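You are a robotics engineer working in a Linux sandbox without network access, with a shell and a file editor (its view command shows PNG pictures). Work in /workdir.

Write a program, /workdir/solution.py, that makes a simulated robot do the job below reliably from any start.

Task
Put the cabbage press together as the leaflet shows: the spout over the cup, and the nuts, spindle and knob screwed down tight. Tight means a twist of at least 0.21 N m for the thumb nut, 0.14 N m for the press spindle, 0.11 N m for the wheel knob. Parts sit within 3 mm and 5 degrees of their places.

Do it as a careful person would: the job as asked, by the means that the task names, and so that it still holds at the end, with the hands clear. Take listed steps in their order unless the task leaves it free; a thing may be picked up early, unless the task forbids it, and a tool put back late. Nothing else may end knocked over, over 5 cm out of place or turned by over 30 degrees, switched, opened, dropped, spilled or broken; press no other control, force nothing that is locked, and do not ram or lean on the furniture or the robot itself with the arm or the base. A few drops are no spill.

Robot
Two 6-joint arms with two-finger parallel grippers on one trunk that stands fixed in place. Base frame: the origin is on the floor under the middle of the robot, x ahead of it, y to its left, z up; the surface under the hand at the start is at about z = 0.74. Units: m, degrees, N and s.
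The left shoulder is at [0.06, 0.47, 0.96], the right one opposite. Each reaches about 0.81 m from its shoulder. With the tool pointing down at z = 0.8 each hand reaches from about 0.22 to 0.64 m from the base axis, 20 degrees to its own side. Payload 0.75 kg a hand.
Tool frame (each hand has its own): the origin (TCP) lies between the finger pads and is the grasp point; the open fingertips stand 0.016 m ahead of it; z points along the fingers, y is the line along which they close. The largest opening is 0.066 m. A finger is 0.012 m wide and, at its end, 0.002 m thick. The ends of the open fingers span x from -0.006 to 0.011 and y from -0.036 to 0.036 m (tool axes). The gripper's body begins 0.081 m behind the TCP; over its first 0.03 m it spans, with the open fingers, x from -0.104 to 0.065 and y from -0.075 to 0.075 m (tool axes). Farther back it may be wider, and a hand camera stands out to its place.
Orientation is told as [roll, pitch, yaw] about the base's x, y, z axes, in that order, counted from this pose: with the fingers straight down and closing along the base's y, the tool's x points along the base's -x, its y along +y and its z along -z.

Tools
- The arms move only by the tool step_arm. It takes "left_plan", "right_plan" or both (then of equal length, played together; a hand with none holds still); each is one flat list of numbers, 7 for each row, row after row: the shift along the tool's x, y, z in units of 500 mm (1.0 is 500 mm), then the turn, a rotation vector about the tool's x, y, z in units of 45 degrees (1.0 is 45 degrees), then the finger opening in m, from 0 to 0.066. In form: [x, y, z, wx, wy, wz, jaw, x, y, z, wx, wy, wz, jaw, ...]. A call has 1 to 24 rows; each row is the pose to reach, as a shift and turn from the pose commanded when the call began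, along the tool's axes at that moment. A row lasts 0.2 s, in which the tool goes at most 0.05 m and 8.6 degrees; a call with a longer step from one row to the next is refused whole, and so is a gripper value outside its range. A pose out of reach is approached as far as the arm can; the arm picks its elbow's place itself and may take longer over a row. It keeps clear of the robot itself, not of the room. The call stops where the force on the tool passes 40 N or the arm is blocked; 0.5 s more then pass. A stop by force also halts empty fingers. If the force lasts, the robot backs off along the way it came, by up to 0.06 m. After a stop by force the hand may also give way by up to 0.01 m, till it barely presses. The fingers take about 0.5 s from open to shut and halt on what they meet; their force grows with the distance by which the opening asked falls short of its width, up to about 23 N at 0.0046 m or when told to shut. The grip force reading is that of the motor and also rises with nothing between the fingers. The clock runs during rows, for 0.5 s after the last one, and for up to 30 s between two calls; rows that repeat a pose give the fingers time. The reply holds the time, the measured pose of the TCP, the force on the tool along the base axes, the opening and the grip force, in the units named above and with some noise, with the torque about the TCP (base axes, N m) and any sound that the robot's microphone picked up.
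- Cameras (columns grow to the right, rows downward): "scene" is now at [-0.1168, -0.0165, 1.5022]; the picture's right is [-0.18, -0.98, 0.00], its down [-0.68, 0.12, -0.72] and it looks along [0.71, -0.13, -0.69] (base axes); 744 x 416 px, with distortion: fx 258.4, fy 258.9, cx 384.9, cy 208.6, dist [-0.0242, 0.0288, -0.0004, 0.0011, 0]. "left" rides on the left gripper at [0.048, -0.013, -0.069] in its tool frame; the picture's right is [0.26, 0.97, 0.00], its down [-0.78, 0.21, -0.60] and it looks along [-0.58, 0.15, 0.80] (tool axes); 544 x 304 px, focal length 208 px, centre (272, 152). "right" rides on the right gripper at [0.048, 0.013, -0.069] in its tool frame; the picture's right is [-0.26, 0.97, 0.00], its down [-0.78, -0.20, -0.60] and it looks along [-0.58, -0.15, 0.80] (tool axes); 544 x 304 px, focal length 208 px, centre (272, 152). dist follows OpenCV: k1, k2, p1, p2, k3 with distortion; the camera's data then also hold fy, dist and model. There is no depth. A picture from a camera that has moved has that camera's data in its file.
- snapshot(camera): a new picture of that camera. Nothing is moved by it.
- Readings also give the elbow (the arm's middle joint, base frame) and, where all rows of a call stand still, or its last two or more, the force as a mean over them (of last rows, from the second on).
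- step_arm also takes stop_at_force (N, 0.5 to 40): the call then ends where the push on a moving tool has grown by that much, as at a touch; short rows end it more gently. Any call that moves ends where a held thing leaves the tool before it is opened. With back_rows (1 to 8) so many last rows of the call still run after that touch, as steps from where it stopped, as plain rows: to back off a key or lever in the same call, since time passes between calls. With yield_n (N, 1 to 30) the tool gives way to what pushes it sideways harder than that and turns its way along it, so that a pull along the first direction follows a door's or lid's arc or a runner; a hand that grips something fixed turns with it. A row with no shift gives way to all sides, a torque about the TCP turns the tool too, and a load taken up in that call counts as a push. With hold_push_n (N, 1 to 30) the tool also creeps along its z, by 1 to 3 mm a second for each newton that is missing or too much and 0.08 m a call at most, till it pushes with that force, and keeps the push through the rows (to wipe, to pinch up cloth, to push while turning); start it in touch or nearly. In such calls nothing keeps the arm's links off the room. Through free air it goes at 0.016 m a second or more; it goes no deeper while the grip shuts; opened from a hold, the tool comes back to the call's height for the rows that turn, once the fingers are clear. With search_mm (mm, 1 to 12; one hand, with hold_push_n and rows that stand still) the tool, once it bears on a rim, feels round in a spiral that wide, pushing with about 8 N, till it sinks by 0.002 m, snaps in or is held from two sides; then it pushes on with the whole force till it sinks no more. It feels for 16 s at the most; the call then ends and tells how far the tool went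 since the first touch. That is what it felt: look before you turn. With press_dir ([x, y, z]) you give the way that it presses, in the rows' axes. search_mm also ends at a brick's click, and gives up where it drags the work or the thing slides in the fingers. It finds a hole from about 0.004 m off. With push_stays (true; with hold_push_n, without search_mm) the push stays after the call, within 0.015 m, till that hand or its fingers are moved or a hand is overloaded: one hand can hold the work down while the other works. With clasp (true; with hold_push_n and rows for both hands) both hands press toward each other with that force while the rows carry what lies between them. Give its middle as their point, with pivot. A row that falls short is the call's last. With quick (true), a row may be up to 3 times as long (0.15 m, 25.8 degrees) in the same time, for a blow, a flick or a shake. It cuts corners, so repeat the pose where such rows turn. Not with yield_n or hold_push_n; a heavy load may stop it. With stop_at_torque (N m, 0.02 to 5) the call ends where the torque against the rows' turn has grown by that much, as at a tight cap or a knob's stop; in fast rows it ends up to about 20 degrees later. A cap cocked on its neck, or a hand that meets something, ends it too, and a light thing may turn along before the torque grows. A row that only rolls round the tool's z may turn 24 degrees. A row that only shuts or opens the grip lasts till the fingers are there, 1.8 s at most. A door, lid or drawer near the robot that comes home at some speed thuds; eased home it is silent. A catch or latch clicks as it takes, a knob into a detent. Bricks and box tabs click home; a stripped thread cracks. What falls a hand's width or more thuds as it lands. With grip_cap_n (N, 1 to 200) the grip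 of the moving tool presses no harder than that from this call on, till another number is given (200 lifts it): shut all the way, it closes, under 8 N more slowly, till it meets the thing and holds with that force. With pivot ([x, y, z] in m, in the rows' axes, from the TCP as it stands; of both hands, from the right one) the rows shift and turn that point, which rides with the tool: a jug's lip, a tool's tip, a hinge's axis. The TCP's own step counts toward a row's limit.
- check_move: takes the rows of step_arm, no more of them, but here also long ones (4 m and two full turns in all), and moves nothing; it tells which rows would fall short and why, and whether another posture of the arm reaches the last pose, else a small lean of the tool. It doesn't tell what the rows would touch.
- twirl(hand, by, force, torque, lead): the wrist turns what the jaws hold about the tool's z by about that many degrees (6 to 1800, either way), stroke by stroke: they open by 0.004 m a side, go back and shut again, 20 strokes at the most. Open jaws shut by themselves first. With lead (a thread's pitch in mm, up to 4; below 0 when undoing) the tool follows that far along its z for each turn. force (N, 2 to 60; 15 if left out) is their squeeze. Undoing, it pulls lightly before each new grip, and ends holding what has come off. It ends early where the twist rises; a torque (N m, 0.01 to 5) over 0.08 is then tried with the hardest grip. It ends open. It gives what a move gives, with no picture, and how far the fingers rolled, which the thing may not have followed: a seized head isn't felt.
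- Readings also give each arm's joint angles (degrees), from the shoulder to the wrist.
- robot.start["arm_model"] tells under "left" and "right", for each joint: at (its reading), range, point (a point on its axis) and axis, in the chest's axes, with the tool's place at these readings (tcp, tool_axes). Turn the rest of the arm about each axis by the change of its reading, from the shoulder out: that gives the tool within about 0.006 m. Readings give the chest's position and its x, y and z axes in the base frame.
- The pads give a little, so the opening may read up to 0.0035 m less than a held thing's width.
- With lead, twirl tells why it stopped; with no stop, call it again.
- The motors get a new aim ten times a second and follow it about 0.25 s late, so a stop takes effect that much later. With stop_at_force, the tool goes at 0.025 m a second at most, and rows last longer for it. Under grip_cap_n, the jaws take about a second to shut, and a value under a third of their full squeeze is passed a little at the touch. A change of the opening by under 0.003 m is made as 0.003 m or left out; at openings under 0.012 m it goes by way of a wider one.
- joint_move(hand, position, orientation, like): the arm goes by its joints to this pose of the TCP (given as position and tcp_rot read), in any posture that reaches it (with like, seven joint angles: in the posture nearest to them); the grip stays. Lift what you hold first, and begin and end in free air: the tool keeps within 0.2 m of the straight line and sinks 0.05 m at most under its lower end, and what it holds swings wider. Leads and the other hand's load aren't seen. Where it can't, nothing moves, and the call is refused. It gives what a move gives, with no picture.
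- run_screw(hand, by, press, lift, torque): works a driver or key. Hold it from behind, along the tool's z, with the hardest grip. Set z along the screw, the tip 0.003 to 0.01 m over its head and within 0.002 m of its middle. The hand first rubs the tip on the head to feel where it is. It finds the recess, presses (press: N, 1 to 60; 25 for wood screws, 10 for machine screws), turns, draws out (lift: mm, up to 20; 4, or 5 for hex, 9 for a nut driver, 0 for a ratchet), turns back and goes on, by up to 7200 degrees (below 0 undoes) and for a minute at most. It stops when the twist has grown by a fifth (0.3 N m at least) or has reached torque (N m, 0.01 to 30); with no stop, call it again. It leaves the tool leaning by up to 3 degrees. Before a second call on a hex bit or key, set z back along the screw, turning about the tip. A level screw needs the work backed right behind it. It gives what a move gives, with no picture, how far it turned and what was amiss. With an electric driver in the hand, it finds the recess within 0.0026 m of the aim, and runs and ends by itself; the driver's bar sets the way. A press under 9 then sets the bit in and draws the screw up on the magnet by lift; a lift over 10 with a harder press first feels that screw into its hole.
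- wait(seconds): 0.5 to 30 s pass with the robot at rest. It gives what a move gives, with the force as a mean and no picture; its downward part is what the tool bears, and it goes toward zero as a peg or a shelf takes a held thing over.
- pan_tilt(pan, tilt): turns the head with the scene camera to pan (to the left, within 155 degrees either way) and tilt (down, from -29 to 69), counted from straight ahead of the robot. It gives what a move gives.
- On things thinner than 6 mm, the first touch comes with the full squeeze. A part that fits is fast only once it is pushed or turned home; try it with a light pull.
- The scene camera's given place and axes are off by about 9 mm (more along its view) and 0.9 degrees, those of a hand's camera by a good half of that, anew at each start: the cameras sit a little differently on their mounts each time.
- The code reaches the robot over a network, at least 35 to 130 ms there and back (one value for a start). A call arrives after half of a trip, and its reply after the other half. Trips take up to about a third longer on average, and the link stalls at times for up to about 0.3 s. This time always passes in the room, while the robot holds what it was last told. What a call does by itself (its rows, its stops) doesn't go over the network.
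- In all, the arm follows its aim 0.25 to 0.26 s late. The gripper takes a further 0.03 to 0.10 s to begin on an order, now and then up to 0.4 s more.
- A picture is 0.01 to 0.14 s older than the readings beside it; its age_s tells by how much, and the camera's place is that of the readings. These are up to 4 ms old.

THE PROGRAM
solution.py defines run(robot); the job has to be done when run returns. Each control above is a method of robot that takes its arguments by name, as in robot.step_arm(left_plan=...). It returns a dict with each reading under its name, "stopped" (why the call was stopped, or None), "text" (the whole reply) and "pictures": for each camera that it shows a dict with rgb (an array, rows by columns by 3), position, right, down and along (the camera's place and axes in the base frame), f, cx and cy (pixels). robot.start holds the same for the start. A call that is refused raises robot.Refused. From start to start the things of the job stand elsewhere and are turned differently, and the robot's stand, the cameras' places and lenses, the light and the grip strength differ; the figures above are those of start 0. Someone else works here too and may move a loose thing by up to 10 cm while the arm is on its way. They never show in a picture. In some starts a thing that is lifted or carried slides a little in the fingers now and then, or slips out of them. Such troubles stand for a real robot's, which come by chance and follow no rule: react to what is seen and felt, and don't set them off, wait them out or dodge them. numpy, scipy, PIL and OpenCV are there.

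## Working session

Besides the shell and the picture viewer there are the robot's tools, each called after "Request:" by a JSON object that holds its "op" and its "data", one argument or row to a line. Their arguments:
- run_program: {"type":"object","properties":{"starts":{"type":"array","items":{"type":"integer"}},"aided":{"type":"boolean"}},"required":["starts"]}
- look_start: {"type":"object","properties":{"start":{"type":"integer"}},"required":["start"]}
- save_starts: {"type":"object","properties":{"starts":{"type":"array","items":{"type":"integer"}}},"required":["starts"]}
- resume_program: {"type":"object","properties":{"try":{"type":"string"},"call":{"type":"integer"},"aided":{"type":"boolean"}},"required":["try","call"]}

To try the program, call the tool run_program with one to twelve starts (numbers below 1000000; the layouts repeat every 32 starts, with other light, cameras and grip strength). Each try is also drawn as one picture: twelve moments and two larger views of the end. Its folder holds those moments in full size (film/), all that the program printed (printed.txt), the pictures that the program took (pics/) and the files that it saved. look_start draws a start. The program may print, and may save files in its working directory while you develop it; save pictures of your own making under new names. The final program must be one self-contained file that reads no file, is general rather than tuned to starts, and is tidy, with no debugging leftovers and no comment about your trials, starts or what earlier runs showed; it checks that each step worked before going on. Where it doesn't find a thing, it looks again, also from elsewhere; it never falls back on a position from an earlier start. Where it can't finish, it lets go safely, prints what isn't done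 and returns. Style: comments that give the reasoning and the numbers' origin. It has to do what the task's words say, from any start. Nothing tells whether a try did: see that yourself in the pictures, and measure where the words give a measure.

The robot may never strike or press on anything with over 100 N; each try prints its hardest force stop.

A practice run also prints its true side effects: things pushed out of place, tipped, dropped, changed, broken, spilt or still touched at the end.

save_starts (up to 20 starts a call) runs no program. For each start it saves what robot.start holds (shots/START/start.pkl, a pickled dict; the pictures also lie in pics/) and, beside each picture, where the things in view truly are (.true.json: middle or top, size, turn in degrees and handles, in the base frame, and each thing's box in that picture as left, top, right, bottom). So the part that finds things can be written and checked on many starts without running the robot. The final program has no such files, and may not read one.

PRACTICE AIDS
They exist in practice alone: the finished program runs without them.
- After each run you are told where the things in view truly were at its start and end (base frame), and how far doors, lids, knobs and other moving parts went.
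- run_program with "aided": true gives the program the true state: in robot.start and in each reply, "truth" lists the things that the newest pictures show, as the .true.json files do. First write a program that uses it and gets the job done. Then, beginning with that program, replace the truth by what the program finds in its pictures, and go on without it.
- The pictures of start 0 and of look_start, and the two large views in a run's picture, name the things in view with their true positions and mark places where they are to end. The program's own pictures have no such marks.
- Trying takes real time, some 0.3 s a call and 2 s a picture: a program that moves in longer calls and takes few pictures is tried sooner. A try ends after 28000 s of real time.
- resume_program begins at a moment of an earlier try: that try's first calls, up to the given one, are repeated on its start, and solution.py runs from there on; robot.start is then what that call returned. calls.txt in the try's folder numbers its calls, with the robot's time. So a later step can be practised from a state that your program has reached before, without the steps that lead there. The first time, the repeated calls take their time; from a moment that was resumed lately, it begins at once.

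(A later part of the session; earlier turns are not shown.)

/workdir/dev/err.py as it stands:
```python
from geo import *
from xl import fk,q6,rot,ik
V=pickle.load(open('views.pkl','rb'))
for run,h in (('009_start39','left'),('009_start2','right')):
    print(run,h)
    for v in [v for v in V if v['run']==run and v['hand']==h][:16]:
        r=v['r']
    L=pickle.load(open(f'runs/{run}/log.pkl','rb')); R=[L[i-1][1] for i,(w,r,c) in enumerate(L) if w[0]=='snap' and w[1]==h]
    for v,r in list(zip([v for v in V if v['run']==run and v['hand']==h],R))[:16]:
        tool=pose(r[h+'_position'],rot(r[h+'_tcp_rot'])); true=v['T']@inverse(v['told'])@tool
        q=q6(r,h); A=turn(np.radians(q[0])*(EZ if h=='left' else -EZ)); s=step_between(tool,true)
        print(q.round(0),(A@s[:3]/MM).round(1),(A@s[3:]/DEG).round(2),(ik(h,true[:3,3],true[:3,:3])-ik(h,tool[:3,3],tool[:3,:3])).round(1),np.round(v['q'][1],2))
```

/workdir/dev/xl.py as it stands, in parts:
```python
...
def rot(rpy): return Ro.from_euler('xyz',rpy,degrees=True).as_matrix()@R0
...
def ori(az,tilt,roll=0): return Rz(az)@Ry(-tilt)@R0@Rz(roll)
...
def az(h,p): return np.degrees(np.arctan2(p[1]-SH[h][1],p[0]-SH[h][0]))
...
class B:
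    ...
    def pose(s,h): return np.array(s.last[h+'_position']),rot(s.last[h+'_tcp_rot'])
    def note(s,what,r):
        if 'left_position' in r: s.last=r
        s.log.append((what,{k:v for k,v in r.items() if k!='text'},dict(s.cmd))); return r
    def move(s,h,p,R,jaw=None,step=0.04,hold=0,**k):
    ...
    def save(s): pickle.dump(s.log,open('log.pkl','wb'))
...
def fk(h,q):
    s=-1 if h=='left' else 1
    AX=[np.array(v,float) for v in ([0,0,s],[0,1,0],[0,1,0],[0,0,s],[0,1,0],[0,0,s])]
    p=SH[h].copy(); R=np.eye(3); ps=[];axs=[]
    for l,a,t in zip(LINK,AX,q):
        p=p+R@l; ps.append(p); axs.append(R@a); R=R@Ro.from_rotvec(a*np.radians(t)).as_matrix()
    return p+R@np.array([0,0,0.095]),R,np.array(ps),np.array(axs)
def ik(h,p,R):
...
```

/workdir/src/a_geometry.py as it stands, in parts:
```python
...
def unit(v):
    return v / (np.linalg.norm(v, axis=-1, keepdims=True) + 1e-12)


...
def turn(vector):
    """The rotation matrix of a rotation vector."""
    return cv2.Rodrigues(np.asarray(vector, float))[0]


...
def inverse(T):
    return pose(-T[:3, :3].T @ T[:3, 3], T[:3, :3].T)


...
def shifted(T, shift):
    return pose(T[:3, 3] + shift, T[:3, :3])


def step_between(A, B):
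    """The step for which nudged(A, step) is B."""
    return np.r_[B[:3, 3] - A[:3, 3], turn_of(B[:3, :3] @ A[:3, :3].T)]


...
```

```bash
cd /workdir; cat dev/proto.py dev/ba.py dev/mont.py; export OMP_NUM_THREADS=1 OPENBLAS_NUM_THREADS=1; PYTHONPATH=dev:src python3 dev/err.py
```

```text
import sys; sys.path[:0]=['/workdir/dev','/workdir/src']
from a_geometry import *
import pickle
from mont import *
np.set_printoptions(precision=3,suppress=True,linewidth=170)
def campose(p):
    M=np.array([p['right'],p['down'],p['along']]).T; U,_,V=np.linalg.svd(M)
    return pose(p['position'],U@V)
def proj(T,p,P):
    Q=carry(inverse(T),P); return Q[:,:2]/Q[:,2:]*p['f']+[p['cx']-0.5,p['cy']-0.5]
def pnp(p,P,uv):
    K=np.array([[p['f'],0,p['cx']-.5],[0,p['f'],p['cy']-.5],[0,0,1]]); T=inverse(campose(p))
    ok,r,t=cv2.solvePnP(np.array(P,float),np.array(uv,float),K,None,turn_of(T).reshape(3,1).copy(),T[:3,3].reshape(3,1).copy(),True)
    return inverse(pose(t.ravel(),turn(r.ravel())))
def draw(p,T,things,s=3,col=(255,0,255)):
    im=up(p['rgb'],s)
    for solids,F in things:
        for so in solids:
            G=F@so.frame; eye=carry(inverse(G),T[:3,3])
            for P,t in so.outline(eye,0.004):
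                W=carry(G,P); W=W[carry(inverse(T),W)[:,2]>0.01]
                for u in proj(T,p,W): cv2.circle(im,tuple(((u+0.5)*s-0.5).round().astype(int)),1,col,-1)
    return im
from c_pictures import *
RNG=np.random.default_rng(0)
def placed(things): return [(s,F@s.frame) for solids,F in things for s in solids]
def fingermask(pic):
    return cv2.dilate((cv2.GaussianBlur(pic.rgb,(0,0),1.5).max(2)<0.2).astype(np.uint8),np.ones((7,7)))
def balance(shot):
    a=shot['rgb'].reshape(-1,3).astype(float); l=a.mean(1); t=tint_of(a/255)
    m=(l>np.percentile(l,55))&(l<245)&(np.linalg.norm(t-np.median(t[l>np.percentile(l,55)],0),axis=1)<0.03)
    c=np.median(a[m],0); return c.mean()/c
def rows(e,T,spread):
    d,w=e.measure(spread); J=np.einsum('ei,eij->ej',e.normal,e.motion(T,T[:3,3]))
    w=w/(1+(d/(0.6*spread))**2)**2
    return J,d,w
def fitcam(pic,T,things,cov=None,others=()):
    own=placed(things)
    if cov is not None:
        for c in (cov,cov/10):
            e=Edges(pic,T,own,others,8); T=nudged(T,-sweep(e,e.motion(T,T[:3,3]),c,RNG))
    for spread in (3,2,2,1.2,1.2,1,1):
        e=Edges(pic,T,own,others,3); J,d,w=rows(e,T,spread)
        H=J.T@(J*w[:,None])+np.diag([1e4]*3+[100]*3)
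        T=nudged(T,-np.linalg.solve(H,J.T@(w*d)))
    return T,e,d,w
def drawe(shot,e,d,w,s=3,im=None):
    if im is None: im=up(shot['rgb'],s)
    for u,n,dd,ww in zip(e.at,e.normal,d,w):
        cv2.circle(im,tuple(((u+0.5)*s-0.5).round().astype(int)),1,(255,0,255) if ww>0.3 else (0,128,255),-1)
    return im
COV=np.diag([0.006**2]*3+[(3*DEG)**2]*3)
from geo import *
import sys,time
runs=sys.argv[1:]
g=dict(G0); keys=list(g)
try: g.update(pickle.load(open('geo.pkl','rb')))
except Exception: pass
g.update(FIX)
try: old=pickle.load(open('views.pkl','rb'))
except Exception: old=[]
views=[]; objs=[]
M=models(g)
for run in runs:
    ids=[]
    for t in truths(run):
        if t['name'] in M and truthpose(t) is not None: ids.append(len(objs)); objs.append([t['name'],truthpose(t),truthpose(t)])
    for w,p,r in snaps(run):
        if w[1]=='scene' or w[2]=='leaflet': continue
        pic=Picture(p,balance(p)); T=pic.told
        fm=fingermask(pic)
        o=[v for v in old if np.allclose(v['told'],T)]
        if o: T=o[0]['T']
        else: T,e,d,ww=fitcam(pic,T,[(M[objs[i][0]],objs[i][1]) for i in ids],COV); pic.maps={}
        views.append(dict(pic=pic,T=T,ids=ids,run=run,hand=w[1],r=r,fm=fm,shot=p))
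ng=len(keys); no=len(objs)
for it in range(1,8):
    M=models(g); D={n:[np.zeros((len(vec(s)),ng)) for s in M[n]] for n in M}
    for k,key in enumerate(keys):
        M2=models({**g,key:g[key]+1})
        for n in M:
            for j,(a,b) in enumerate(zip(M[n],M2[n])): D[n][j][:,k]=vec(b)-vec(a)
    N=ng+3*no; H=np.zeros((N,N)); b=np.zeros(N); keep=[]; st=[]
    for v in views:
        own=[];tag=[]
        for i in v['ids']:
            for j,s in enumerate(M[objs[i][0]]): own.append((s,objs[i][1]@s.frame)); tag.append((i,j))
        T=v['T']; e=Edges(v['pic'],T,own,(),3); spread=[3,2.5,2,2,1.5,1.2,1.2,1.2][it]
        d,w=e.measure(spread); m=np.einsum('ei,eij->ej',e.normal,e.motion(T,T[:3,3]))
        w=w/(1+(d/(0.6*spread))**2)**2
        u=e.at.astype(int); knob=np.array([objs[tag[o][0]][0]=='wheel knob' for o in e.owners]); w*=(v['fm'][u[:,1],u[:,0]]==0)|knob
        J=np.zeros((len(e),N))
        for o in np.unique(e.owners):
            k=e.owners==o; s,F=own[o]; i,j=tag[o]
            J[k,:ng]=np.einsum('ei,eij->ej',m[k,:3]@F[:3,:3],dpoint(s,carry(inverse(F),e.points[k])))@D[objs[i][0]][j]
            J[k,ng+3*i:ng+3*i+2]=m[k,:2]; J[k,ng+3*i+2]=np.cross(e.points[k]-objs[i][1][:3,3],m[k,:3])[:,2]
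        C=-m; Hc=C.T@(C*w[:,None])+np.diag([1e3]*3+[30]*3); Hx=C.T@(J*w[:,None]); bc=C.T@(w*d); Hi=np.linalg.inv(Hc)
        H+=J.T@(J*w[:,None])-Hx.T@Hi@Hx; b+=J.T@(w*d)-Hx.T@Hi@bc; keep.append((Hi,Hx,bc)); v['q']=(w.sum(),w.mean(),np.sqrt(np.diag(Hi)[3:].sum())/DEG); v['e']=(e,d,w)
    Hd=np.diag(H).copy()
    for k,key in enumerate(keys): H[k,k]+=1.0 if key not in FIX else 1e6
    for i,o in enumerate(objs):
        s=step_between(o[1],o[2])[[0,1,5]]; W=np.array([3e7,3e7,3e4]); H[ng+3*i:ng+3*i+3,ng+3*i:ng+3*i+3]+=np.diag(W); b[ng+3*i:ng+3*i+3]+=W*s
    x=np.linalg.solve(H,b)
    for k,key in enumerate(keys): g[key]+=x[k]
    for i,o in enumerate(objs): o[1]=nudged(o[1],np.r_[x[ng+3*i:ng+3*i+2],0,0,0,x[ng+3*i+2]])
    for v,(Hi,Hx,bc) in zip(views,keep): v['T']=nudged(v['T'],Hi@(bc-Hx@x))
    print(it,np.mean([v['q'][1] for v in views]),np.abs(x[:ng]).max())
sd=np.sqrt(np.diag(np.linalg.inv(H)))
print('  '.join(f'{k}={g[k]:.1f}({G0[k]},{sd[i]:.1f})' for i,k in enumerate(keys)))
for o in objs[:13]: print(o[0],(step_between(o[2],o[1])[[0,1,5]]/[MM,MM,DEG]).round(1),end='; ')
pickle.dump(g,open('geo.pkl','wb'))
pickle.dump([dict(T=v['T'],told=v['pic'].told,run=v['run'],hand=v['hand'],q=v['q'],r={k:x for k,x in v['r'].items() if k!='pictures'}) for v in views],open('views.pkl','wb'))
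mont([drawe(v['shot'],*v['e'],2)[:400,100:900] for v in views[3::len(views)//6][:6]],2)
import sys,pickle,cv2,numpy as np
def snaps(run):
    L=pickle.load(open(f'/workdir/runs/{run}/log.pkl','rb'))
    return [(w,r['pictures'][w[1]],r) for w,r,c in L if w[0]=='snap']
def mont(ims,cols,out='/workdir/v/a.png'):
    h=max(i.shape[0] for i in ims); w=max(i.shape[1] for i in ims)
    rows=(len(ims)+cols-1)//cols
    M=np.zeros((rows*h,cols*w,3),np.uint8)
    for k,i in enumerate(ims): M[k//cols*h:k//cols*h+i.shape[0],k%cols*w:k%cols*w+i.shape[1]]=i
    cv2.imwrite(out,M[...,::-1])
def up(i,s): return cv2.resize(np.ascontiguousarray(i),None,fx=s,fy=s,interpolation=cv2.INTER_CUBIC)Traceback (most recent call last):
  File "/workdir/dev/err.py", line 1, in <module>
    from geo import *
  File "/workdir/dev/geo.py", line 1, in <module>
    from proto import *
  File "/workdir/dev/proto.py", line 2, in <module>
    from a_geometry import *
  File "/workdir/src/a_geometry.py", line 1, in <module>
    import cv2
ModuleNotFoundError: No module named 'cv2'
```

View /workdir/start0/pics/000_scene.png

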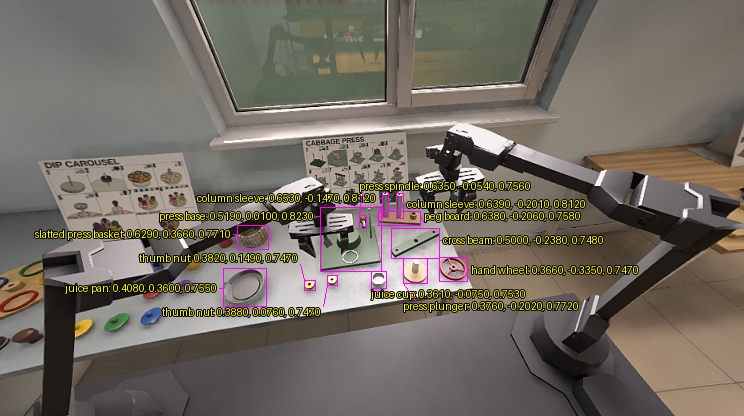

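```bash
cd /workdir; echo $PYTHONPATH; export OMP_NUM_THREADS=1 OPENBLAS_NUM_THREADS=1; python3 dev/err.py; python3 - <<'E'
import pickle,collections
V=pickle.load(open('/workdir/views.pkl','rb'))
print(collections.Counter((v['run'],v['hand']) for v in V))
E
```

```text
009_start39 left
[52.  9. 99. -6. 62.  8.] [-9.7 -5.1  8.1] [-4.64 -0.64  1.19] [-1.5 -2.6  1.7  5.2  0.1 -1.9] 0.52
[ 44.  33.  57.  -4.  96. -73.] [-7.1  3.9  9.7] [-5.26  0.02  0.06] [-2.5 -1.7  1.   5.   0.8 -2.5] 0.46
[ 39.  28.  72.   3.  77. -98.] [-5.1  6.5  9.5] [-4.89 -0.    0.67] [-2.8 -1.3  0.6  5.1  1.1 -2.8] 0.55
[50.  9. 92. -4. 74.  8.] [-9.2 -5.7  9. ] [-4.86 -0.68  0.72] [-1.6 -2.4  1.5  5.1  0.3 -1.8] 0.53
[ 74. -11. 129. -33.  50.  48.] [-11.7  -9.3   1.4] [-4.05 -0.55  1.99] [-0.3 -2.6  1.2  5.   0.6 -1. ] 0.46
[ 41.  13.  77.  -0.  87. -30.] [-10.3  -0.5   8.9] [-5.14 -0.51  0.01] [-2.4 -2.4  1.8  5.3  0.3 -2.4] 0.41
[ 34.  10. 101.   4.  58. -75.] [-7.1  5.4  8.7] [-4.56  0.01  1.29] [-3.  -1.7  0.8  5.6  1.3 -3.5] 0.5
[ 43.  -8. 130. -18.  22. -83.] [-10.6  11.3   5.2] [-3.48  0.03  2.43] [-3.5 -2.4  1.1  9.5  0.8 -7.7] 0.51
[ 39.  25.  76.  -1.  75. -79.] [-7.   4.6  8.6] [-4.95  0.04  0.74] [-2.6 -1.6  1.   5.2  0.8 -2.9] 0.48
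[ 42. -10. 124. -10.  38. -53.] [-11.7   5.1   4.3] [-4.09 -0.2   1.69] [-3.2 -2.6  1.5  7.2  0.6 -5.1] 0.46
[ 39.  27.  63.   1.  94. -83.] [-6.4  5.4  9.3] [-5.23 -0.04 -0.02] [-2.8 -1.4  0.7  5.   0.9 -2.8] 0.49
[  34.   20.   75.    4.   77. -110.] [-4.4  7.4  8.8] [-4.67  0.07  0.26] [-2.9 -0.9 -0.   5.1  1.4 -2.9] 0.54
[  35.   17.   89.    8.   61. -141.] [-1.1  8.  10.3] [-4.17 -0.05  1.04] [-2.8 -0.6 -0.6  4.9  1.8 -2.8] 0.51
[ 55.  -5. 121. -26.  44. -54.] [-13.4   3.7   4.1] [-4.17  0.01  1.92] [-2.8 -2.7  1.3  6.4  0.5 -4.2] 0.51
[  40.   36.   55.    0.   89. -126.] [-2.7  6.8  9.8] [-4.72  0.02  0.07] [-2.6 -0.6 -0.7  4.7  1.5 -2.4] 0.46
[ 41.  31.  70.   1.  84. -62.] [-7.2  2.8 10.3] [-5.19 -0.16  0.73] [-2.4 -2.   1.5  5.1  0.6 -2.6] 0.48
009_start2 right
[51. 41. 41.  4. 88.  5.] [-0.2 -5.4  1.9] [ 2.16  0.85 -0.27] [-1.3  1.2 -2.5  2.3  2.2 -0.5] 0.37
[50. 46. 35.  4. 93. -9.] [-0.2 -5.1  1.8] [ 2.19  0.87 -0.22] [-1.3  1.6 -3.2  2.3  2.6 -0.5] 0.39
[58. 14. 94. -3. 47. 38.] [-1.2 -7.1  0.7] [ 2.21  0.98 -1.44] [-1.7  0.3 -0.8  2.9  1.6 -1.3] 0.37
[57. 29. 63. -3. 69. 67.] [-2.4 -6.7  0.9] [ 2.43  0.92 -0.74] [-1.6  0.2 -0.7  2.7  1.5 -1. ] 0.53
[45. 19. 80. 18. 62.  1.] [ 1.  -6.   2.6] [ 2.38  0.68 -0.68] [-1.6  0.5 -1.   2.6  1.5 -1. ] 0.35
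[62. 44. 42. -5. 79. 86.] [-3.4 -7.3  1. ] [ 2.65  0.87 -0.52] [-1.6  0.  -0.5  2.9  1.3 -1. ] 0.42
[57. 37. 61. -2. 66. 69.] [-2.2 -7.2  1.4] [ 2.51  0.9  -0.89] [-1.6  0.2 -0.8  2.8  1.5 -1.1] 0.37
[49. 24. 76. 13. 58. 53.] [ 0.1 -7.8  1.9] [ 2.54  1.01 -0.81] [-1.8  0.6 -1.2  2.9  1.9 -1.1] 0.33
[ 64.  27.  70. -13.  55. 132.] [-5.5 -8.3 -1. ] [ 2.69  0.63 -0.97] [-1.7 -0.6  0.7  3.4  0.3 -1.5] 0.61
[48. 19. 94. 24. 38. 63.] [ 0.4 -8.5  1.6] [ 2.51  0.89 -1.07] [-1.8  0.3 -0.7  3.2  1.9 -1.5] 0.53
[47. 18. 96. 23. 37. 54.] [ 0.8 -8.6  1.9] [ 2.55  0.97 -1.16] [-1.9  0.4 -0.9  3.2  2.1 -1.4] 0.46
[56. 47. 34.  3. 81. 99.] [-3.  -7.4  1.5] [ 2.72  0.64 -0.15] [-1.7 -0.2  0.2  3.1  0.8 -1. ] 0.54
[51. 34. 64. 13. 64. 67.] [-0.3 -7.4  1.7] [ 2.57  1.03 -0.85] [-1.6  0.6 -1.2  2.7  1.9 -0.7] 0.44
[55. 25. 73.  5. 59. 89.] [-2.5 -7.2  0.7] [ 2.56  0.82 -0.73] [-1.7 -0.  -0.2  3.1  1.2 -1.4] 0.53
[ 71.  43.  49. -22.  71. 125.] [-6.  -8.1 -2.2] [ 2.72  0.87 -1.  ] [-1.6 -0.6  0.7  3.   0.5 -1. ] 0.51
[47. 17. 96. 10. 40.  3.] [ 1.  -7.   2.1] [ 2.23  0.99 -1.43] [-1.6  0.4 -1.2  2.7  1.9 -0.9] 0.35
Counter({('009_start39', 'left'): 22, ('009_start39', 'right'): 22, ('009_start33', 'left'): 22, ('009_start33', 'right'): 22, ('009_start2', 'left'): 22, ('009_start2', 'right'): 22, ('006_start7', 'right'): 12, ('006_start7', 'left'): 11})
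```

```bash
cd /workdir; export OMP_NUM_THREADS=1 OPENBLAS_NUM_THREADS=1; cat > dev/err2.py <<'E'
from geo import *
from xl import fk,q6,rot,ik
from scipy.optimize import least_squares
V=pickle.load(open('views.pkl','rb'))
def data(run,h):
    L=pickle.load(open(f'runs/{run}/log.pkl','rb')); R=[L[i-1] for i,(w,r,c) in enumerate(L) if w[0]=='snap' and w[1]==h and w[2]!='leaflet']
    out=[];qp=None
    for v,(w,r,c) in zip([v for v in V if v['run']==run and v['hand']==h],R):
        tool=pose(r[h+'_position'],rot(r[h+'_tcp_rot'])); q=ik(h,tool[:3,3],tool[:3,:3])
        out.append(dict(q=q,tool=tool,mount=inverse(tool)@v['told'],T=v['T'],dq=np.sign(q-qp) if qp is not None else 0*q,Q=v['q'],cmd=c[h])); qp=q
    return out
def grav(h,q):
    p,R,ps,ax=fk(h,q)
    coms=[(ps[1]+ps[2])/2,(ps[2]+ps[3])/2,(ps[3]+ps[4])/2,(ps[4]+ps[5])/2,ps[5]]; m=[0.8,0.32,0.41,0.12,0.65]; first=[1,2,3,4,5]
    t=np.zeros(6)
    for c,mm,f in zip(coms,m,first):
        for j in range(f+1): t[j]+=ax[j]@np.cross(c-ps[j],[0,0,-9.81*mm])
    return t
def fit(D,h,use):
    def pred(x,d):
        q=d['q']+x[:6]+x[12:18]*grav(h,d['q'])+x[18:24]*d['dq']+x[27:33]*np.sign(grav(h,d['q']))
        p,R,_,_=fk(h,q)
        return shifted(pose(p,R),x[24:27]*MM)@d['mount']@pose(x[6:9]*MM,turn(x[9:12]*DEG))
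    def err(x):
        o=[]
        for d in D:
            P=pred(x,d); tgt=d['T'][:3,3]+0.28*d['T'][:3,:3]@unit(np.array([0,-.3,1]))
            s=step_between(P,d['T']); s[:3]+=np.cross(s[3:],tgt-P[:3,3]); o.append(s/([MM]*3+[DEG]*3))
        return np.array(o)
    sd=np.r_[[3]*6,[5]*3,[.6]*3,[1 if 'g' in use else 1e-4]*6,[1 if 'b' in use else 1e-4]*6,[3 if 's' in use else 1e-4]*3,[1 if 'p' in use else 1e-4]*6]
    r=least_squares(lambda y:np.r_[(err(y*sd)/[.3,.3,.5,.1,.1,.1]).ravel(),y],np.zeros(33),loss='soft_l1'); x=r.x*sd; e=err(x)
    print(use,'rms',np.sqrt((e**2).mean(0)).round(2),'q',x[:6].round(1),'m',x[6:12].round(1),*([k,x[a:b].round(2)] for k,a,b in (('g',12,18),('b',18,24),('s',24,27),('p',27,33)) if k in use))
    return e
if __name__=='__main__':
  for run in ('009_start39','009_start33','009_start2'):
    for h in('left','right'):
        print(run,h); D=data(run,h)
        for use in ('','g','b','gb'): fit(D,h,use)
E
python3 dev/err2.py
```

```text
009_start39 left
 rms [0.56 0.77 1.18 0.21 0.2  0.05] q [-1.6 -0.9  0.5  4.4  0.1 -1.4] m [-0.2 -3.2 -8.6 -0.4 -0.6 -0.3]
g rms [0.44 0.56 0.57 0.16 0.19 0.05] q [-1.6 -1.4 -0.9  4.5 -0.  -1.5] m [-0.2 -2.5 -8.9 -0.4 -0.6 -0.2] ['g', array([-0.  ,  0.08,  0.43,  0.75, -0.2 ,  0.  ])]
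b rms [0.54 0.68 1.04 0.19 0.19 0.05] q [-1.6 -0.9  0.6  4.5  0.1 -1.5] m [-0.  -2.8 -8.4 -0.4 -0.6 -0.2] ['b', array([ 0.03,  0.01, -0.14, -0.04, -0.12,  0.  ])]
gb rms [0.44 0.53 0.57 0.15 0.17 0.06] q [-1.7 -1.5 -0.6  4.5 -0.  -1.6] m [-0.  -2.4 -8.4 -0.4 -0.6 -0.2] ['g', array([ 0.  ,  0.09,  0.38,  0.7 , -0.04, -0.  ])] ['b', array([ 0.04, -0.05, -0.09, -0.01, -0.05, -0.  ])]
009_start39 right
 rms [0.41 0.65 0.57 0.08 0.09 0.06] q [ 0.9 -0.5  0.7 -0.5 -2.5  0.8] m [-3.6  0.9 -8.2 -0.6 -0.4 -0.2]
g rms [0.32 0.43 0.25 0.13 0.07 0.04] q [ 1.  -1.1  0.4 -0.5 -2.4  0.8] m [-3.6  0.6 -7.4 -0.6 -0.5 -0.1] ['g', array([-0.  ,  0.05,  0.1 ,  0.51, -0.28, -0.  ])]
b rms [0.41 0.49 0.44 0.1  0.09 0.05] q [ 0.9 -0.5  0.7 -0.5 -2.6  0.9] m [-3.5  1.  -8.3 -0.6 -0.4 -0.2] ['b', array([-0.  , -0.02, -0.07, -0.01, -0.02,  0.02])]
gb rms [0.35 0.35 0.22 0.13 0.07 0.04] q [ 1.  -1.1  0.6 -0.6 -2.4  0.9] m [-3.6  0.5 -7.3 -0.6 -0.5 -0.2] ['g', array([ 0.  ,  0.05,  0.05,  0.59, -0.22,  0.  ])] ['b', array([ 0.01, -0.02, -0.04,  0.03, -0.01,  0.02])]
009_start33 left
 rms [0.29 0.52 0.39 0.09 0.15 0.08] q [ 0.1  0.3 -0.4 -0.6  0.6  0.6] m [ 2.4  1.1  0.5  0.1  0.1 -0.1]
g rms [0.29 0.35 0.44 0.07 0.14 0.08] q [ 0.1  0.6 -0.4 -0.6  0.5  0.7] m [ 2.4  1.5 -0.3  0.1  0.1 -0.1] ['g', array([ 0.  , -0.03, -0.01, -0.59,  0.11, -0.  ])]
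b rms [0.2  0.41 0.39 0.07 0.16 0.08] q [ 0.1  0.4 -0.4 -0.6  0.6  0.7] m [ 2.5  1.2  0.1  0.1  0.1 -0.1] ['b', array([-0.02, -0.01,  0.01,  0.03, -0.01, -0.05])]
gb rms [0.22 0.32 0.41 0.06 0.15 0.08] q [ 0.1  0.7 -0.4 -0.6  0.5  0.7] m [ 2.4  1.5 -0.4  0.1  0.1 -0.1] ['g', array([ 0.  , -0.03,  0.  , -0.43,  0.07,  0.  ])] ['b', array([-0.02,  0.01,  0.01,  0.01,  0.  , -0.03])]
009_start33 right
 rms [0.23 0.25 2.04 0.35 0.68 0.04] q [ 1.3  0.6 -0.4 -3.5 -0.2  1.5] m [-2.3 -3.4 -0.7  0.1 -0.4 -0.1]
g rms [0.19 0.22 2.03 0.34 0.68 0.04] q [ 1.3  0.8 -0.2 -3.5 -0.2  1.5] m [-2.5 -3.2 -1.   0.1 -0.4 -0.1] ['g', array([-0.  , -0.02, -0.06, -0.18,  0.08, -0.  ])]
b rms [0.21 0.24 2.08 0.34 0.68 0.04] q [ 1.4  0.6 -0.4 -3.5 -0.2  1.5] m [-2.3 -3.2 -0.8  0.1 -0.4 -0.1] ['b', array([-0.  , -0.01, -0.03,  0.01, -0.05, -0.01])]
gb rms [0.15 0.21 2.08 0.34 0.68 0.03] q [ 1.3  0.8 -0.1 -3.5 -0.3  1.5] m [-2.4 -3.  -1.1  0.1 -0.4 -0.1] ['g', array([-0.  , -0.02, -0.11, -0.27,  0.18, -0.  ])] ['b', array([-0.01, -0.  , -0.04, -0.01, -0.05, -0.01])]
009_start2 left
 rms [0.33 0.54 0.79 0.13 0.21 0.08] q [-0.4 -0.3  0.2  1.2 -0.6 -0.4] m [ 2.7 -2.9 -2.6  0.1 -0.3 -0.4]
g rms [0.33 0.4  0.76 0.12 0.23 0.08] q [-0.4 -0.5  0.7  1.2 -0.6 -0.3] m [ 2.8 -2.9 -2.4  0.1 -0.3 -0.3] ['g', array([ 0.  ,  0.01, -0.13,  0.51, -0.28, -0.  ])]
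b rms [0.34 0.53 0.79 0.12 0.22 0.07] q [-0.4 -0.3  0.2  1.2 -0.6 -0.4] m [ 2.8 -2.9 -2.6  0.1 -0.3 -0.4] ['b', array([ 0.  ,  0.  , -0.  , -0.  ,  0.01, -0.02])]
gb rms [0.32 0.38 0.76 0.12 0.23 0.08] q [-0.4 -0.5  0.8  1.2 -0.5 -0.3] m [ 2.8 -3.  -2.4  0.1 -0.3 -0.3] ['g', array([-0.  ,  0.02, -0.14,  0.63, -0.29,  0.  ])] ['b', array([-0.  , -0.  , -0.  ,  0.  , -0.01, -0.03])]
009_start2 right
 rms [0.2  0.29 0.41 0.17 0.12 0.06] q [-1.2 -0.  -0.2  2.4  0.9 -0.4] m [ 0.4  3.3  1.4  0.4 -0.2 -0.2]
g rms [0.17 0.32 0.42 0.15 0.11 0.06] q [-1.2  0.3  0.1  2.4  0.9 -0.5] m [ 0.3  3.2  1.1  0.4 -0.2 -0.2] ['g', array([ 0.  , -0.03, -0.11, -0.03,  0.31, -0.  ])]
b rms [0.19 0.31 0.37 0.15 0.11 0.07] q [-1.2  0.1 -0.3  2.4  0.9 -0.5] m [ 0.3  3.2  1.   0.4 -0.2 -0.2] ['b', array([-0.02, -0.04, -0.01, -0.03, -0.01, -0.04])]
gb rms [0.15 0.33 0.38 0.14 0.1  0.07] q [-1.3  0.   0.3  2.4  0.9 -0.5] m [ 0.2  3.1  0.9  0.3 -0.2 -0.2] ['g', array([ 0.  ,  0.  , -0.16, -0.04,  0.43,  0.  ])] ['b', array([-0.01, -0.05, -0.02, -0.03, -0.01, -0.04])]
```

```bash
cd /workdir; cat > solution.py <<'E'
import sys; sys.path.insert(0,'/workdir/dev')
from xl import *
import io,contextlib
def run(robot):
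  with contextlib.redirect_stdout(io.StringIO()):
    b=B(robot); h='left'
    b.move('right',[0.3,-0.4,1.05],ori(0,0))
    p=np.array([0.38,0.08,0.97]); R=ori(az(h,p),0)
    b.move(h,p+[0,0,0.05],R); b.move(h,p,R)
    def mark(t): b.log.append((('mark',t),{},{}))
    mark('wait')
    for t in (0.5,0.5,1,2,4): b.note(('wait',h),robot.wait(seconds=t))
    u=np.array([np.cos(np.radians(az(h,p))),np.sin(np.radians(az(h,p))),0]); v=np.array([-u[1],u[0],0]); z=np.array([0,0,1.])
    for name,d in (('u',u),('v',v),('z',z)):
        mark(name)
        for k in list(range(1,11))+list(range(9,-11,-1))+list(range(-9,1)): b.move(h,p+d*k*0.001,R)
    mark('slow')
    for k in range(3):
        b.move(h,p+z*0.04,R); b.move(h,p,R,step=0.004); b.note(('wait',h),robot.wait(seconds=1))
    mark('down')
    b.move(h,p+z*0.1,R)
    for k in range(9,-1,-1): b.move(h,p+z*0.01*k,R,step=0.005)
    b.save()
E
```

```text
(no output)
```

Request:
{"op": "run_program", "data": {
  "starts": [0]
}}

```text
start 0: the program ran to its end; ended at 142 s after 148 calls; force stops 0; side effects: none; picture: runs/010_start0/film.png
truly, at the start (base frame, m): juice cup middle [0.361, -0.075, 0.753], turned -97.0 degrees; juice pan middle [0.408, 0.36, 0.755], turned 159.0 degrees; slatted press basket middle [0.629, 0.366, 0.771], turned -71.0 degrees; press plunger middle [0.376, -0.202, 0.772], turned -165.0 degrees; column sleeve middle [0.653, -0.147, 0.812], turned -104.0 degrees; column sleeve middle [0.639, -0.201, 0.812], turned -104.0 degrees; cross beam middle [0.5, -0.238, 0.748], turned -69.0 degrees; hand wheel middle [0.366, -0.335, 0.747], turned 2.0 degrees; thumb nut middle [0.382, 0.149, 0.747], turned -89.0 degrees; thumb nut middle [0.388, 0.076, 0.747], turned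 41.0 degrees; press spindle middle [0.635, -0.054, 0.756], turned -15.0 degrees; wheel knob middle [0.654, 0.228, 0.751], turned -4.0 degrees; press base middle [0.519, 0.01, 0.823], turned -90.0 degrees; peg board middle [0.638, -0.206, 0.758], turned -104.0 degrees
truly, at the end (base frame, m): juice cup middle [0.361, -0.075, 0.753], turned -97.0 degrees; juice pan middle [0.408, 0.36, 0.755], turned 159.0 degrees; slatted press basket middle [0.629, 0.366, 0.771], turned -71.0 degrees; press plunger middle [0.376, -0.202, 0.772], turned -165.0 degrees; column sleeve middle [0.653, -0.147, 0.812], turned -104.0 degrees; column sleeve middle [0.639, -0.201, 0.812], turned -104.0 degrees; cross beam middle [0.5, -0.238, 0.748], turned -69.0 degrees; hand wheel middle [0.366, -0.335, 0.747], turned 2.0 degrees; thumb nut middle [0.382, 0.149, 0.747], turned -89.0 degrees; thumb nut middle [0.388, 0.076, 0.747], turned 41.0 degrees; press spindle middle [0.635, -0.054, 0.756], turned -15.0 degrees; wheel knob middle [0.654, 0.228, 0.751], turned -4.0 degrees; press base middle [0.519, 0.01, 0.823], turned -90.0 degrees; peg board middle [0.638, -0.206, 0.758], turned -104.0 degrees
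```

```bash
cd /workdir; ls runs
```

```text
002_start1
004_start4
006_start7
007_start12
008_start6
009_start2
009_start33
009_start39
010_start0
```

```bash
cd /workdir; export OMP_NUM_THREADS=1 OPENBLAS_NUM_THREADS=1; ls -la --time-style=full-iso runs/010_start0 | head; cat > dev/stick2.py <<'E'
from err2 import *
L=pickle.load(open('runs/010_start0/log.pkl','rb')); h='left'
p0=np.array([0.38,0.08,0.97]); a=np.arctan2(p0[1]-.47,p0[0]-.06); A=turn(-a*EZ); n=0
for w,r,c in L:
    if w[0]=='mark': print(w); mark=w[1]; n=0; continue
    if w[1]!=h: continue
    p,R=c[h]; qc=ik(h,p,R); m=np.array(r[h+'_position']); q=ik(h,m,rot(r[h+'_tcp_rot'])); n+=1
    if 'mark' in dir() and mark in 'uvz' and n%2: continue
    print(r['time_s'],(A@(p-p0)/MM).round(1),(A@(m-p0)/MM).round(1),(q-qc).round(2),(A@r[h+'_ft_force']).round(1))
E
python3 dev/stick2.py
```

```text
total 1444
drwxr-xr-x  4 agent agent    4096 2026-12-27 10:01:24.518779217 +0000 .
drwxr-xr-x 11 agent agent    4096 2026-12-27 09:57:59.334788432 +0000 ..
-rw-r--r--  1 agent agent    2850 1970-01-01 00:00:00.000000000 +0000 calls.txt
drwxr-xr-x  2 agent agent    4096 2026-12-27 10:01:24.506779218 +0000 film
-rw-r--r--  1 agent agent 1279252 1970-01-01 00:00:00.000000000 +0000 film.png
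-rw-r--r--  1 agent agent  170602 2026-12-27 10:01:09.542779890 +0000 log.pkl
drwxr-xr-x  2 agent agent    4096 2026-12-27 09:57:59.888099705 +0000 pics
-rw-r--r--  1 agent agent       0 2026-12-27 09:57:59.866408531 +0000 printed.txt
-rw-r--r--  1 agent agent     997 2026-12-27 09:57:59.339498540 +0000 solution.py
3.7 [ 0.  0. 50.] [-1.9 -0.9 46.6] [ 0.06 -0.05  0.74  0.1  -0.09  0.1 ] [-6.1  0.2 -3.5]
4.7 [0. 0. 0.] [ 0.  -0.8 -2.2] [ 0.05  0.2   0.08  0.1  -0.08  0.07] [10.9 -1.2  1.5]
('mark', 'wait')
5.8 [0. 0. 0.] [ 0.  -0.8 -3.1] [ 0.05  0.21  0.23  0.1  -0.25  0.07] [10.6 -1.2  1.7]
6.9 [0. 0. 0.] [-0.1 -0.8 -3.1] [ 0.05  0.18  0.29  0.1  -0.27  0.08] [ 9.6 -1.   1.1]
8.5 [0. 0. 0.] [-0.2 -0.7 -3.1] [ 0.04  0.16  0.32  0.1  -0.28  0.07] [8.8 0.3 1.4]
11.1 [0. 0. 0.] [-0.4 -0.7 -3.1] [ 0.04  0.13  0.38  0.1  -0.31  0.07] [8.3 0.5 0.7]
15.7 [0. 0. 0.] [-0.9 -0.4 -2.8] [ 0.01 -0.    0.54  0.1  -0.34  0.03] [7.5 0.  0.8]
('mark', 'u')
17.3 [ 2. -0.  0.] [ 0.5 -0.4  0.3] [ 0.   -0.38  0.58  0.1  -0.2   0.03] [-10.9   1.3  -3.2]
18.9 [ 4. -0.  0.] [ 2.4 -0.4  1.9] [ 0.01 -0.59  0.63  0.1  -0.24  0.03] [-12.1  -0.9  -2.5]
20.6 [ 6. -0.  0.] [ 3.8 -0.3  1.2] [-0.05 -0.73  1.01  0.2  -0.48 -0.03] [-13.7  -0.4  -2.9]
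22.2 [8. 0. 0.] [ 6.9 -0.3  2.1] [-0.04 -0.48  0.42  0.2  -0.14 -0.02] [-13.6   0.1  -1.8]
23.8 [10. -0.  0.] [ 8.2 -0.3  1.6] [-0.05 -0.65  0.8   0.2  -0.36 -0.03] [-14.   -0.3  -3.7]
25.4 [8. 0. 0.] [ 8.3 -0.2  1.5] [-0.05 -0.1  -0.11  0.2   0.01 -0.03] [-1.3 -0.3  0.8]
27.1 [ 6. -0.  0.] [ 6.6 -0.3 -3.2] [-0.04  0.44 -0.13  0.2  -0.   -0.02] [11.7 -0.6  1.9]
28.7 [ 4. -0.  0.] [ 4.9 -0.4 -6.2] [-0.04  0.89 -0.33  0.2   0.14 -0.01] [15.4 -0.8  1.5]
30.3 [ 2. -0.  0.] [ 3.4 -0.3 -7.2] [-0.04  0.94 -0.22  0.2  -0.12 -0.02] [15.6 -0.2  1.7]
31.9 [0. 0. 0.] [ 1.7 -0.2 -7.3] [-0.06  1.01 -0.31  0.2  -0.1  -0.04] [15.5  0.4  0.9]
33.5 [-2.  0.  0.] [-0.5 -0.2 -7.7] [-0.06  0.97 -0.16  0.2  -0.21 -0.04] [14.   0.4  1.2]
35.1 [-4.  0.  0.] [-2.8 -0.2 -6.8] [-0.06  0.9  -0.21  0.2  -0.09 -0.04] [14.6  0.1  1.1]
36.7 [-6.  0.  0.] [-5.2 -0.  -5.3] [-0.08  0.77 -0.27  0.2   0.1  -0.06] [15.   0.8  0.9]
38.3 [-8. -0.  0.] [-7.4 -0.3 -6. ] [-0.05  0.75 -0.09  0.2  -0.06 -0.03] [14.3 -0.9  1.3]
39.9 [-10.   0.   0.] [-8.7 -0.1 -5.3] [-0.07  0.79 -0.3   0.2   0.01 -0.06] [14.6 -0.8  0.5]
41.6 [-8. -0.  0.] [-9.2 -0.1 -5.1] [-0.07  0.3   0.48  0.2  -0.18 -0.06] [-0.9  0.3 -2.4]
43.2 [-6.  0.  0.] [-8.7 -0.1 -3.9] [-0.06 -0.14  0.98  0.2  -0.34 -0.05] [-6.3 -0.8 -3.1]
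44.9 [-4.  0.  0.] [-6.2 -0.3  1.4] [-0.05 -0.61  0.75  0.2  -0.24 -0.04] [-12.4  -0.   -2.5]
46.6 [-2.  0.  0.] [-5.  -0.2  1.5] [-0.06 -0.88  1.19  0.2  -0.51 -0.04] [-13.4   0.9  -3.1]
48.2 [0. 0. 0.] [-2.3 -0.   2.2] [-0.08 -0.84  0.99  0.2  -0.45 -0.06] [-11.5  -0.8  -3. ]
('mark', 'v')
49.9 [0. 2. 0.] [-2.   0.1  3. ] [ 0.14 -0.77  0.72  0.2  -0.25  0.16] [-13.1  -0.2  -2.8]
51.5 [-0.  4.  0.] [-1.8  1.2  3. ] [ 0.24 -0.71  0.62  0.2  -0.21  0.26] [-8.5 -0.5 -1.5]
53.1 [0. 6. 0.] [-1.5  3.7  2.9] [ 0.18 -0.65  0.54  0.2  -0.19  0.2 ] [-10.5  -0.5  -1.4]
54.8 [-0.  8.  0.] [-1.7  5.3  3.1] [ 0.22 -0.71  0.6   0.2  -0.19  0.24] [-10.8  -0.5  -3.4]
56.4 [ 0. 10.  0.] [-1.5  7.6  3.3] [ 0.19 -0.67  0.49  0.21 -0.12  0.11] [-9.3 -0.6 -1.2]
58.0 [-0.  8.  0.] [-1.5  7.7  2.4] [-0.05 -0.57  0.49  0.2  -0.12 -0.13] [-10.7   0.5  -2.4]
59.6 [0. 6. 0.] [-1.3  7.7  2.5] [-0.28 -0.59  0.52  0.21 -0.22 -0.36] [-8.7  0.6 -2.2]
61.2 [-0.  4.  0.] [-1.1  6.5  2.3] [-0.37 -0.54  0.48  0.21 -0.23 -0.55] [-7.   0.3 -1.5]
62.8 [0. 2. 0.] [-0.7  3.6  2.2] [-0.26 -0.53  0.47  0.2  -0.34 -0.44] [-0.5  1.4  0.6]
64.4 [0. 0. 0.] [-0.6  2.3  1.9] [-0.34 -0.5   0.47  0.2  -0.37 -0.42] [-6.6  0.5 -0.8]
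66.0 [-0. -2.  0.] [-0.5  0.4  1.8] [-0.35 -0.47  0.45  0.2  -0.38 -0.43] [-1.5 -0.2  0.5]
67.7 [ 0. -4.  0.] [-0.7 -1.8  2. ] [-0.33 -0.44  0.36  0.2  -0.22 -0.51] [-5.1  1.  -0.7]
69.3 [-0. -6.  0.] [-1.  -4.   2.1] [-0.31 -0.43  0.32  0.2  -0.09 -0.49] [-11.3   0.3  -4.4]
70.9 [ 0. -8.  0.] [-0.9 -5.8  2.1] [-0.32 -0.42  0.31  0.2  -0.09 -0.5 ] [-5.   0.1 -1.4]
72.5 [ -0. -10.   0.] [-0.5 -7.2  2. ] [-0.39 -0.41  0.31  0.2  -0.2  -0.57] [-5.9  0.5 -0.3]
74.1 [ 0. -8.  0.] [-0.4 -7.3  1.9] [-0.16 -0.38  0.28  0.2  -0.2  -0.34] [-2.2  0.5  1.8]
75.7 [-0. -6.  0.] [ 0.2 -7.4  1.6] [ 0.09 -0.38  0.33  0.2  -0.46 -0.1 ] [4.6 0.1 2.9]
77.3 [ 0. -4.  0.] [-1.  -6.1  1.4] [ 0.16 -0.41  0.43  0.2  -0.22  0.08] [-10.   -0.6  -3.1]
78.9 [-0. -2.  0.] [-0.7 -4.2  1.4] [ 0.17 -0.36  0.33  0.2  -0.18  0.09] [-11.5  -0.4  -3.2]
80.5 [0. 0. 0.] [-0.2 -1.7  1.5] [ 0.11 -0.4   0.39  0.2  -0.39  0.03] [ 0.4 -0.6  1.8]
('mark', 'z')
82.1 [0. 0. 2.] [-0.6 -1.1  1.6] [ 0.04 -0.31  0.59  0.2  -0.49  0.06] [-3.6 -0.8 -1.4]
83.7 [0. 0. 4.] [-0.9 -0.9  4.1] [ 0.03 -0.3   0.49  0.2  -0.29 -0.05] [-8.7 -0.5 -1.9]
85.3 [0. 0. 6.] [-1.9 -1.   4.4] [ 0.04 -0.27  0.76  0.2  -0.29 -0.04] [-7.7 -1.4 -2.6]
87.0 [0. 0. 8.] [-1.3 -1.   6.7] [ 0.03 -0.14  0.49  0.2  -0.15 -0.04] [-10.1   0.6  -3.5]
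88.6 [ 0.  0. 10.] [-1.3 -1.   9.4] [ 0.03 -0.24  0.51  0.2  -0.17 -0.04] [-9.5 -0.6 -2.3]
90.2 [0. 0. 8.] [-0.6 -0.9  9.7] [ 0.02 -0.25  0.1   0.2   0.05 -0.05] [-7.4  0.1 -2.4]
91.8 [0. 0. 6.] [ 0.5 -0.7  9.6] [-0.   -0.25 -0.27  0.2   0.12 -0.08] [1.  0.1 1.8]
93.4 [0. 0. 4.] [ 1.1 -0.6  7.7] [-0.01 -0.2  -0.36  0.2   0.07  0.01] [ 4.8 -0.   3.1]
95.0 [0. 0. 2.] [ 0.6 -0.6  6. ] [-0.01 -0.33 -0.2   0.2   0.04  0.01] [0.6 0.4 2.8]
96.6 [0. 0. 0.] [ 1.2 -0.6  3.4] [-0.01 -0.26 -0.21  0.2  -0.13  0.01] [3.8 0.1 2.3]
98.2 [ 0.  0. -2.] [ 1.4 -0.3  2.1] [-0.05 -0.21 -0.43  0.2   0.04 -0.03] [2.  0.3 3.5]
99.8 [ 0.  0. -4.] [ 1.  -0.3  0.4] [-0.04 -0.32 -0.3   0.2   0.02 -0.03] [ 5.  -0.9  3.1]
101.4 [ 0.  0. -6.] [ 1.2 -0.5 -1.8] [-0.03 -0.29 -0.32  0.2   0.01 -0.01] [ 2.7 -0.5  3.1]
103.0 [ 0.  0. -8.] [ 0.7 -0.4 -3.6] [-0.03 -0.33 -0.28  0.2   0.11 -0.02] [3.2 0.5 2.6]
104.7 [  0.   0. -10.] [ 0.4 -0.3 -6.5] [-0.04 -0.39 -0.02  0.2  -0.1  -0.03] [ 4.8 -0.1  2.5]
106.2 [ 0.  0. -8.] [-0.8 -0.4 -6.5] [-0.04 -0.38  0.36  0.2  -0.18 -0.02] [-11.5  -0.6  -2.4]
107.8 [ 0.  0. -6.] [-1.2 -0.2 -5.3] [-0.06 -0.29  0.36  0.2  -0.07 -0.04] [-11.7   0.2  -2.4]
109.5 [ 0.  0. -4.] [-0.5 -0.2 -3.4] [-0.06 -0.22  0.26  0.2  -0.14 -0.04] [-6.4  0.1 -1.6]
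111.1 [ 0.  0. -2.] [-0.5 -0.2 -1.7] [-0.06 -0.14  0.17  0.2  -0.04 -0.04] [-10.9  -0.5  -2.9]
112.7 [0. 0. 0.] [-0.8 -0.1 -0.3] [-0.07 -0.2   0.39  0.2  -0.19 -0.05] [-10.3   0.3  -4. ]
('mark', 'slow')
113.7 [ 0.  0. 40.] [ 0.4 -0.2 41.6] [-0.05 -0.03 -0.25  0.2   0.08 -0.11] [-13.5  -1.   -3.3]
116.5 [0. 0. 0.] [1.6 0.  3.7] [-0.08 -0.01 -0.7   0.2   0.3  -0.06] [ 5.6 -0.4  2.4]
118.2 [0. 0. 0.] [ 1.4 -0.   3.5] [-0.08 -0.04 -0.61  0.2   0.24 -0.06] [1.3 0.3 2.4]
119.3 [ 0.  0. 40.] [ 0.  -0.1 39.4] [-0.06 -0.01  0.13  0.2  -0.12 -0.12] [-10.5  -0.4  -3.6]
122.1 [0. 0. 0.] [ 0.6 -0.1  0.9] [-0.07  0.04 -0.24  0.2   0.1  -0.05] [7.7 0.1 2.6]
123.7 [0. 0. 0.] [ 0.2  0.1 -0.3] [-0.09 -0.03  0.11  0.2  -0.18 -0.07] [ 8.4 -0.2  2.3]
124.7 [ 0.  0. 40.] [ 0.6 -0.1 42.5] [-0.07  0.02 -0.52  0.2   0.29 -0.12] [-12.8   0.6  -4.5]
127.5 [0. 0. 0.] [0.6 0.1 0.2] [-0.09 -0.02 -0.    0.2  -0.18 -0.08] [ 7.8 -0.2  2.4]
129.1 [0. 0. 0.] [0.5 0.1 0. ] [-0.09 -0.05  0.09  0.2  -0.23 -0.07] [7.  0.1 1.5]
('mark', 'down')
130.3 [  0.   0. 100.] [ -2.1  -0.2 100.7] [-0.06 -1.2   1.98  0.21 -1.08 -0.16] [-14.5  -1.6  -6.3]
131.5 [ 0.  0. 90.] [ 0.2 -0.2 85.8] [-0.06  0.16  0.55  0.21 -0.31 -0.17] [16.7 -0.1  5.3]
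132.7 [ 0.  0. 80.] [ 1.4 -0.1 73.6] [-0.06  0.81 -0.15  0.2   0.04 -0.08] [19.3  0.6  6.3]
133.9 [ 0.  0. 70.] [ 2.  -0.1 61.9] [-0.07  0.82  0.18  0.2  -0.39 -0.1 ] [17.8 -0.1  4.9]
135.1 [ 0.  0. 60.] [ 1.4 -0.1 52.8] [-0.07  0.71  0.17  0.2  -0.29 -0.11] [16.9 -1.   4. ]
136.3 [ 0.  0. 50.] [ 1.8 -0.  43.6] [-0.07  0.9  -0.3   0.2  -0.   -0.12] [16.7 -0.4  3.6]
137.5 [ 0.  0. 40.] [ 2.1 -0.  34.3] [-0.08  1.02 -0.63  0.2   0.21 -0.13] [14.6 -0.3  4.4]
138.7 [ 0.  0. 30.] [ 1.2  0.2 24.3] [-0.1   0.81 -0.27  0.2   0.06 -0.16] [14.6  0.   2.3]
139.9 [ 0.  0. 20.] [ 1.6 -0.1 13.8] [-0.07  0.86 -0.26  0.2  -0.1  -0.04] [14.6 -0.3  1.9]
141.1 [ 0.  0. 10.] [ 1.1 -0.1  5.1] [-0.07  0.65 -0.15  0.2  -0.09 -0.04] [13.3  0.2  2.3]
142.3 [0. 0. 0.] [ 1.   0.2 -4.8] [-0.1   0.57 -0.05  0.2  -0.22 -0.08] [12.6  0.7  2.4]
```

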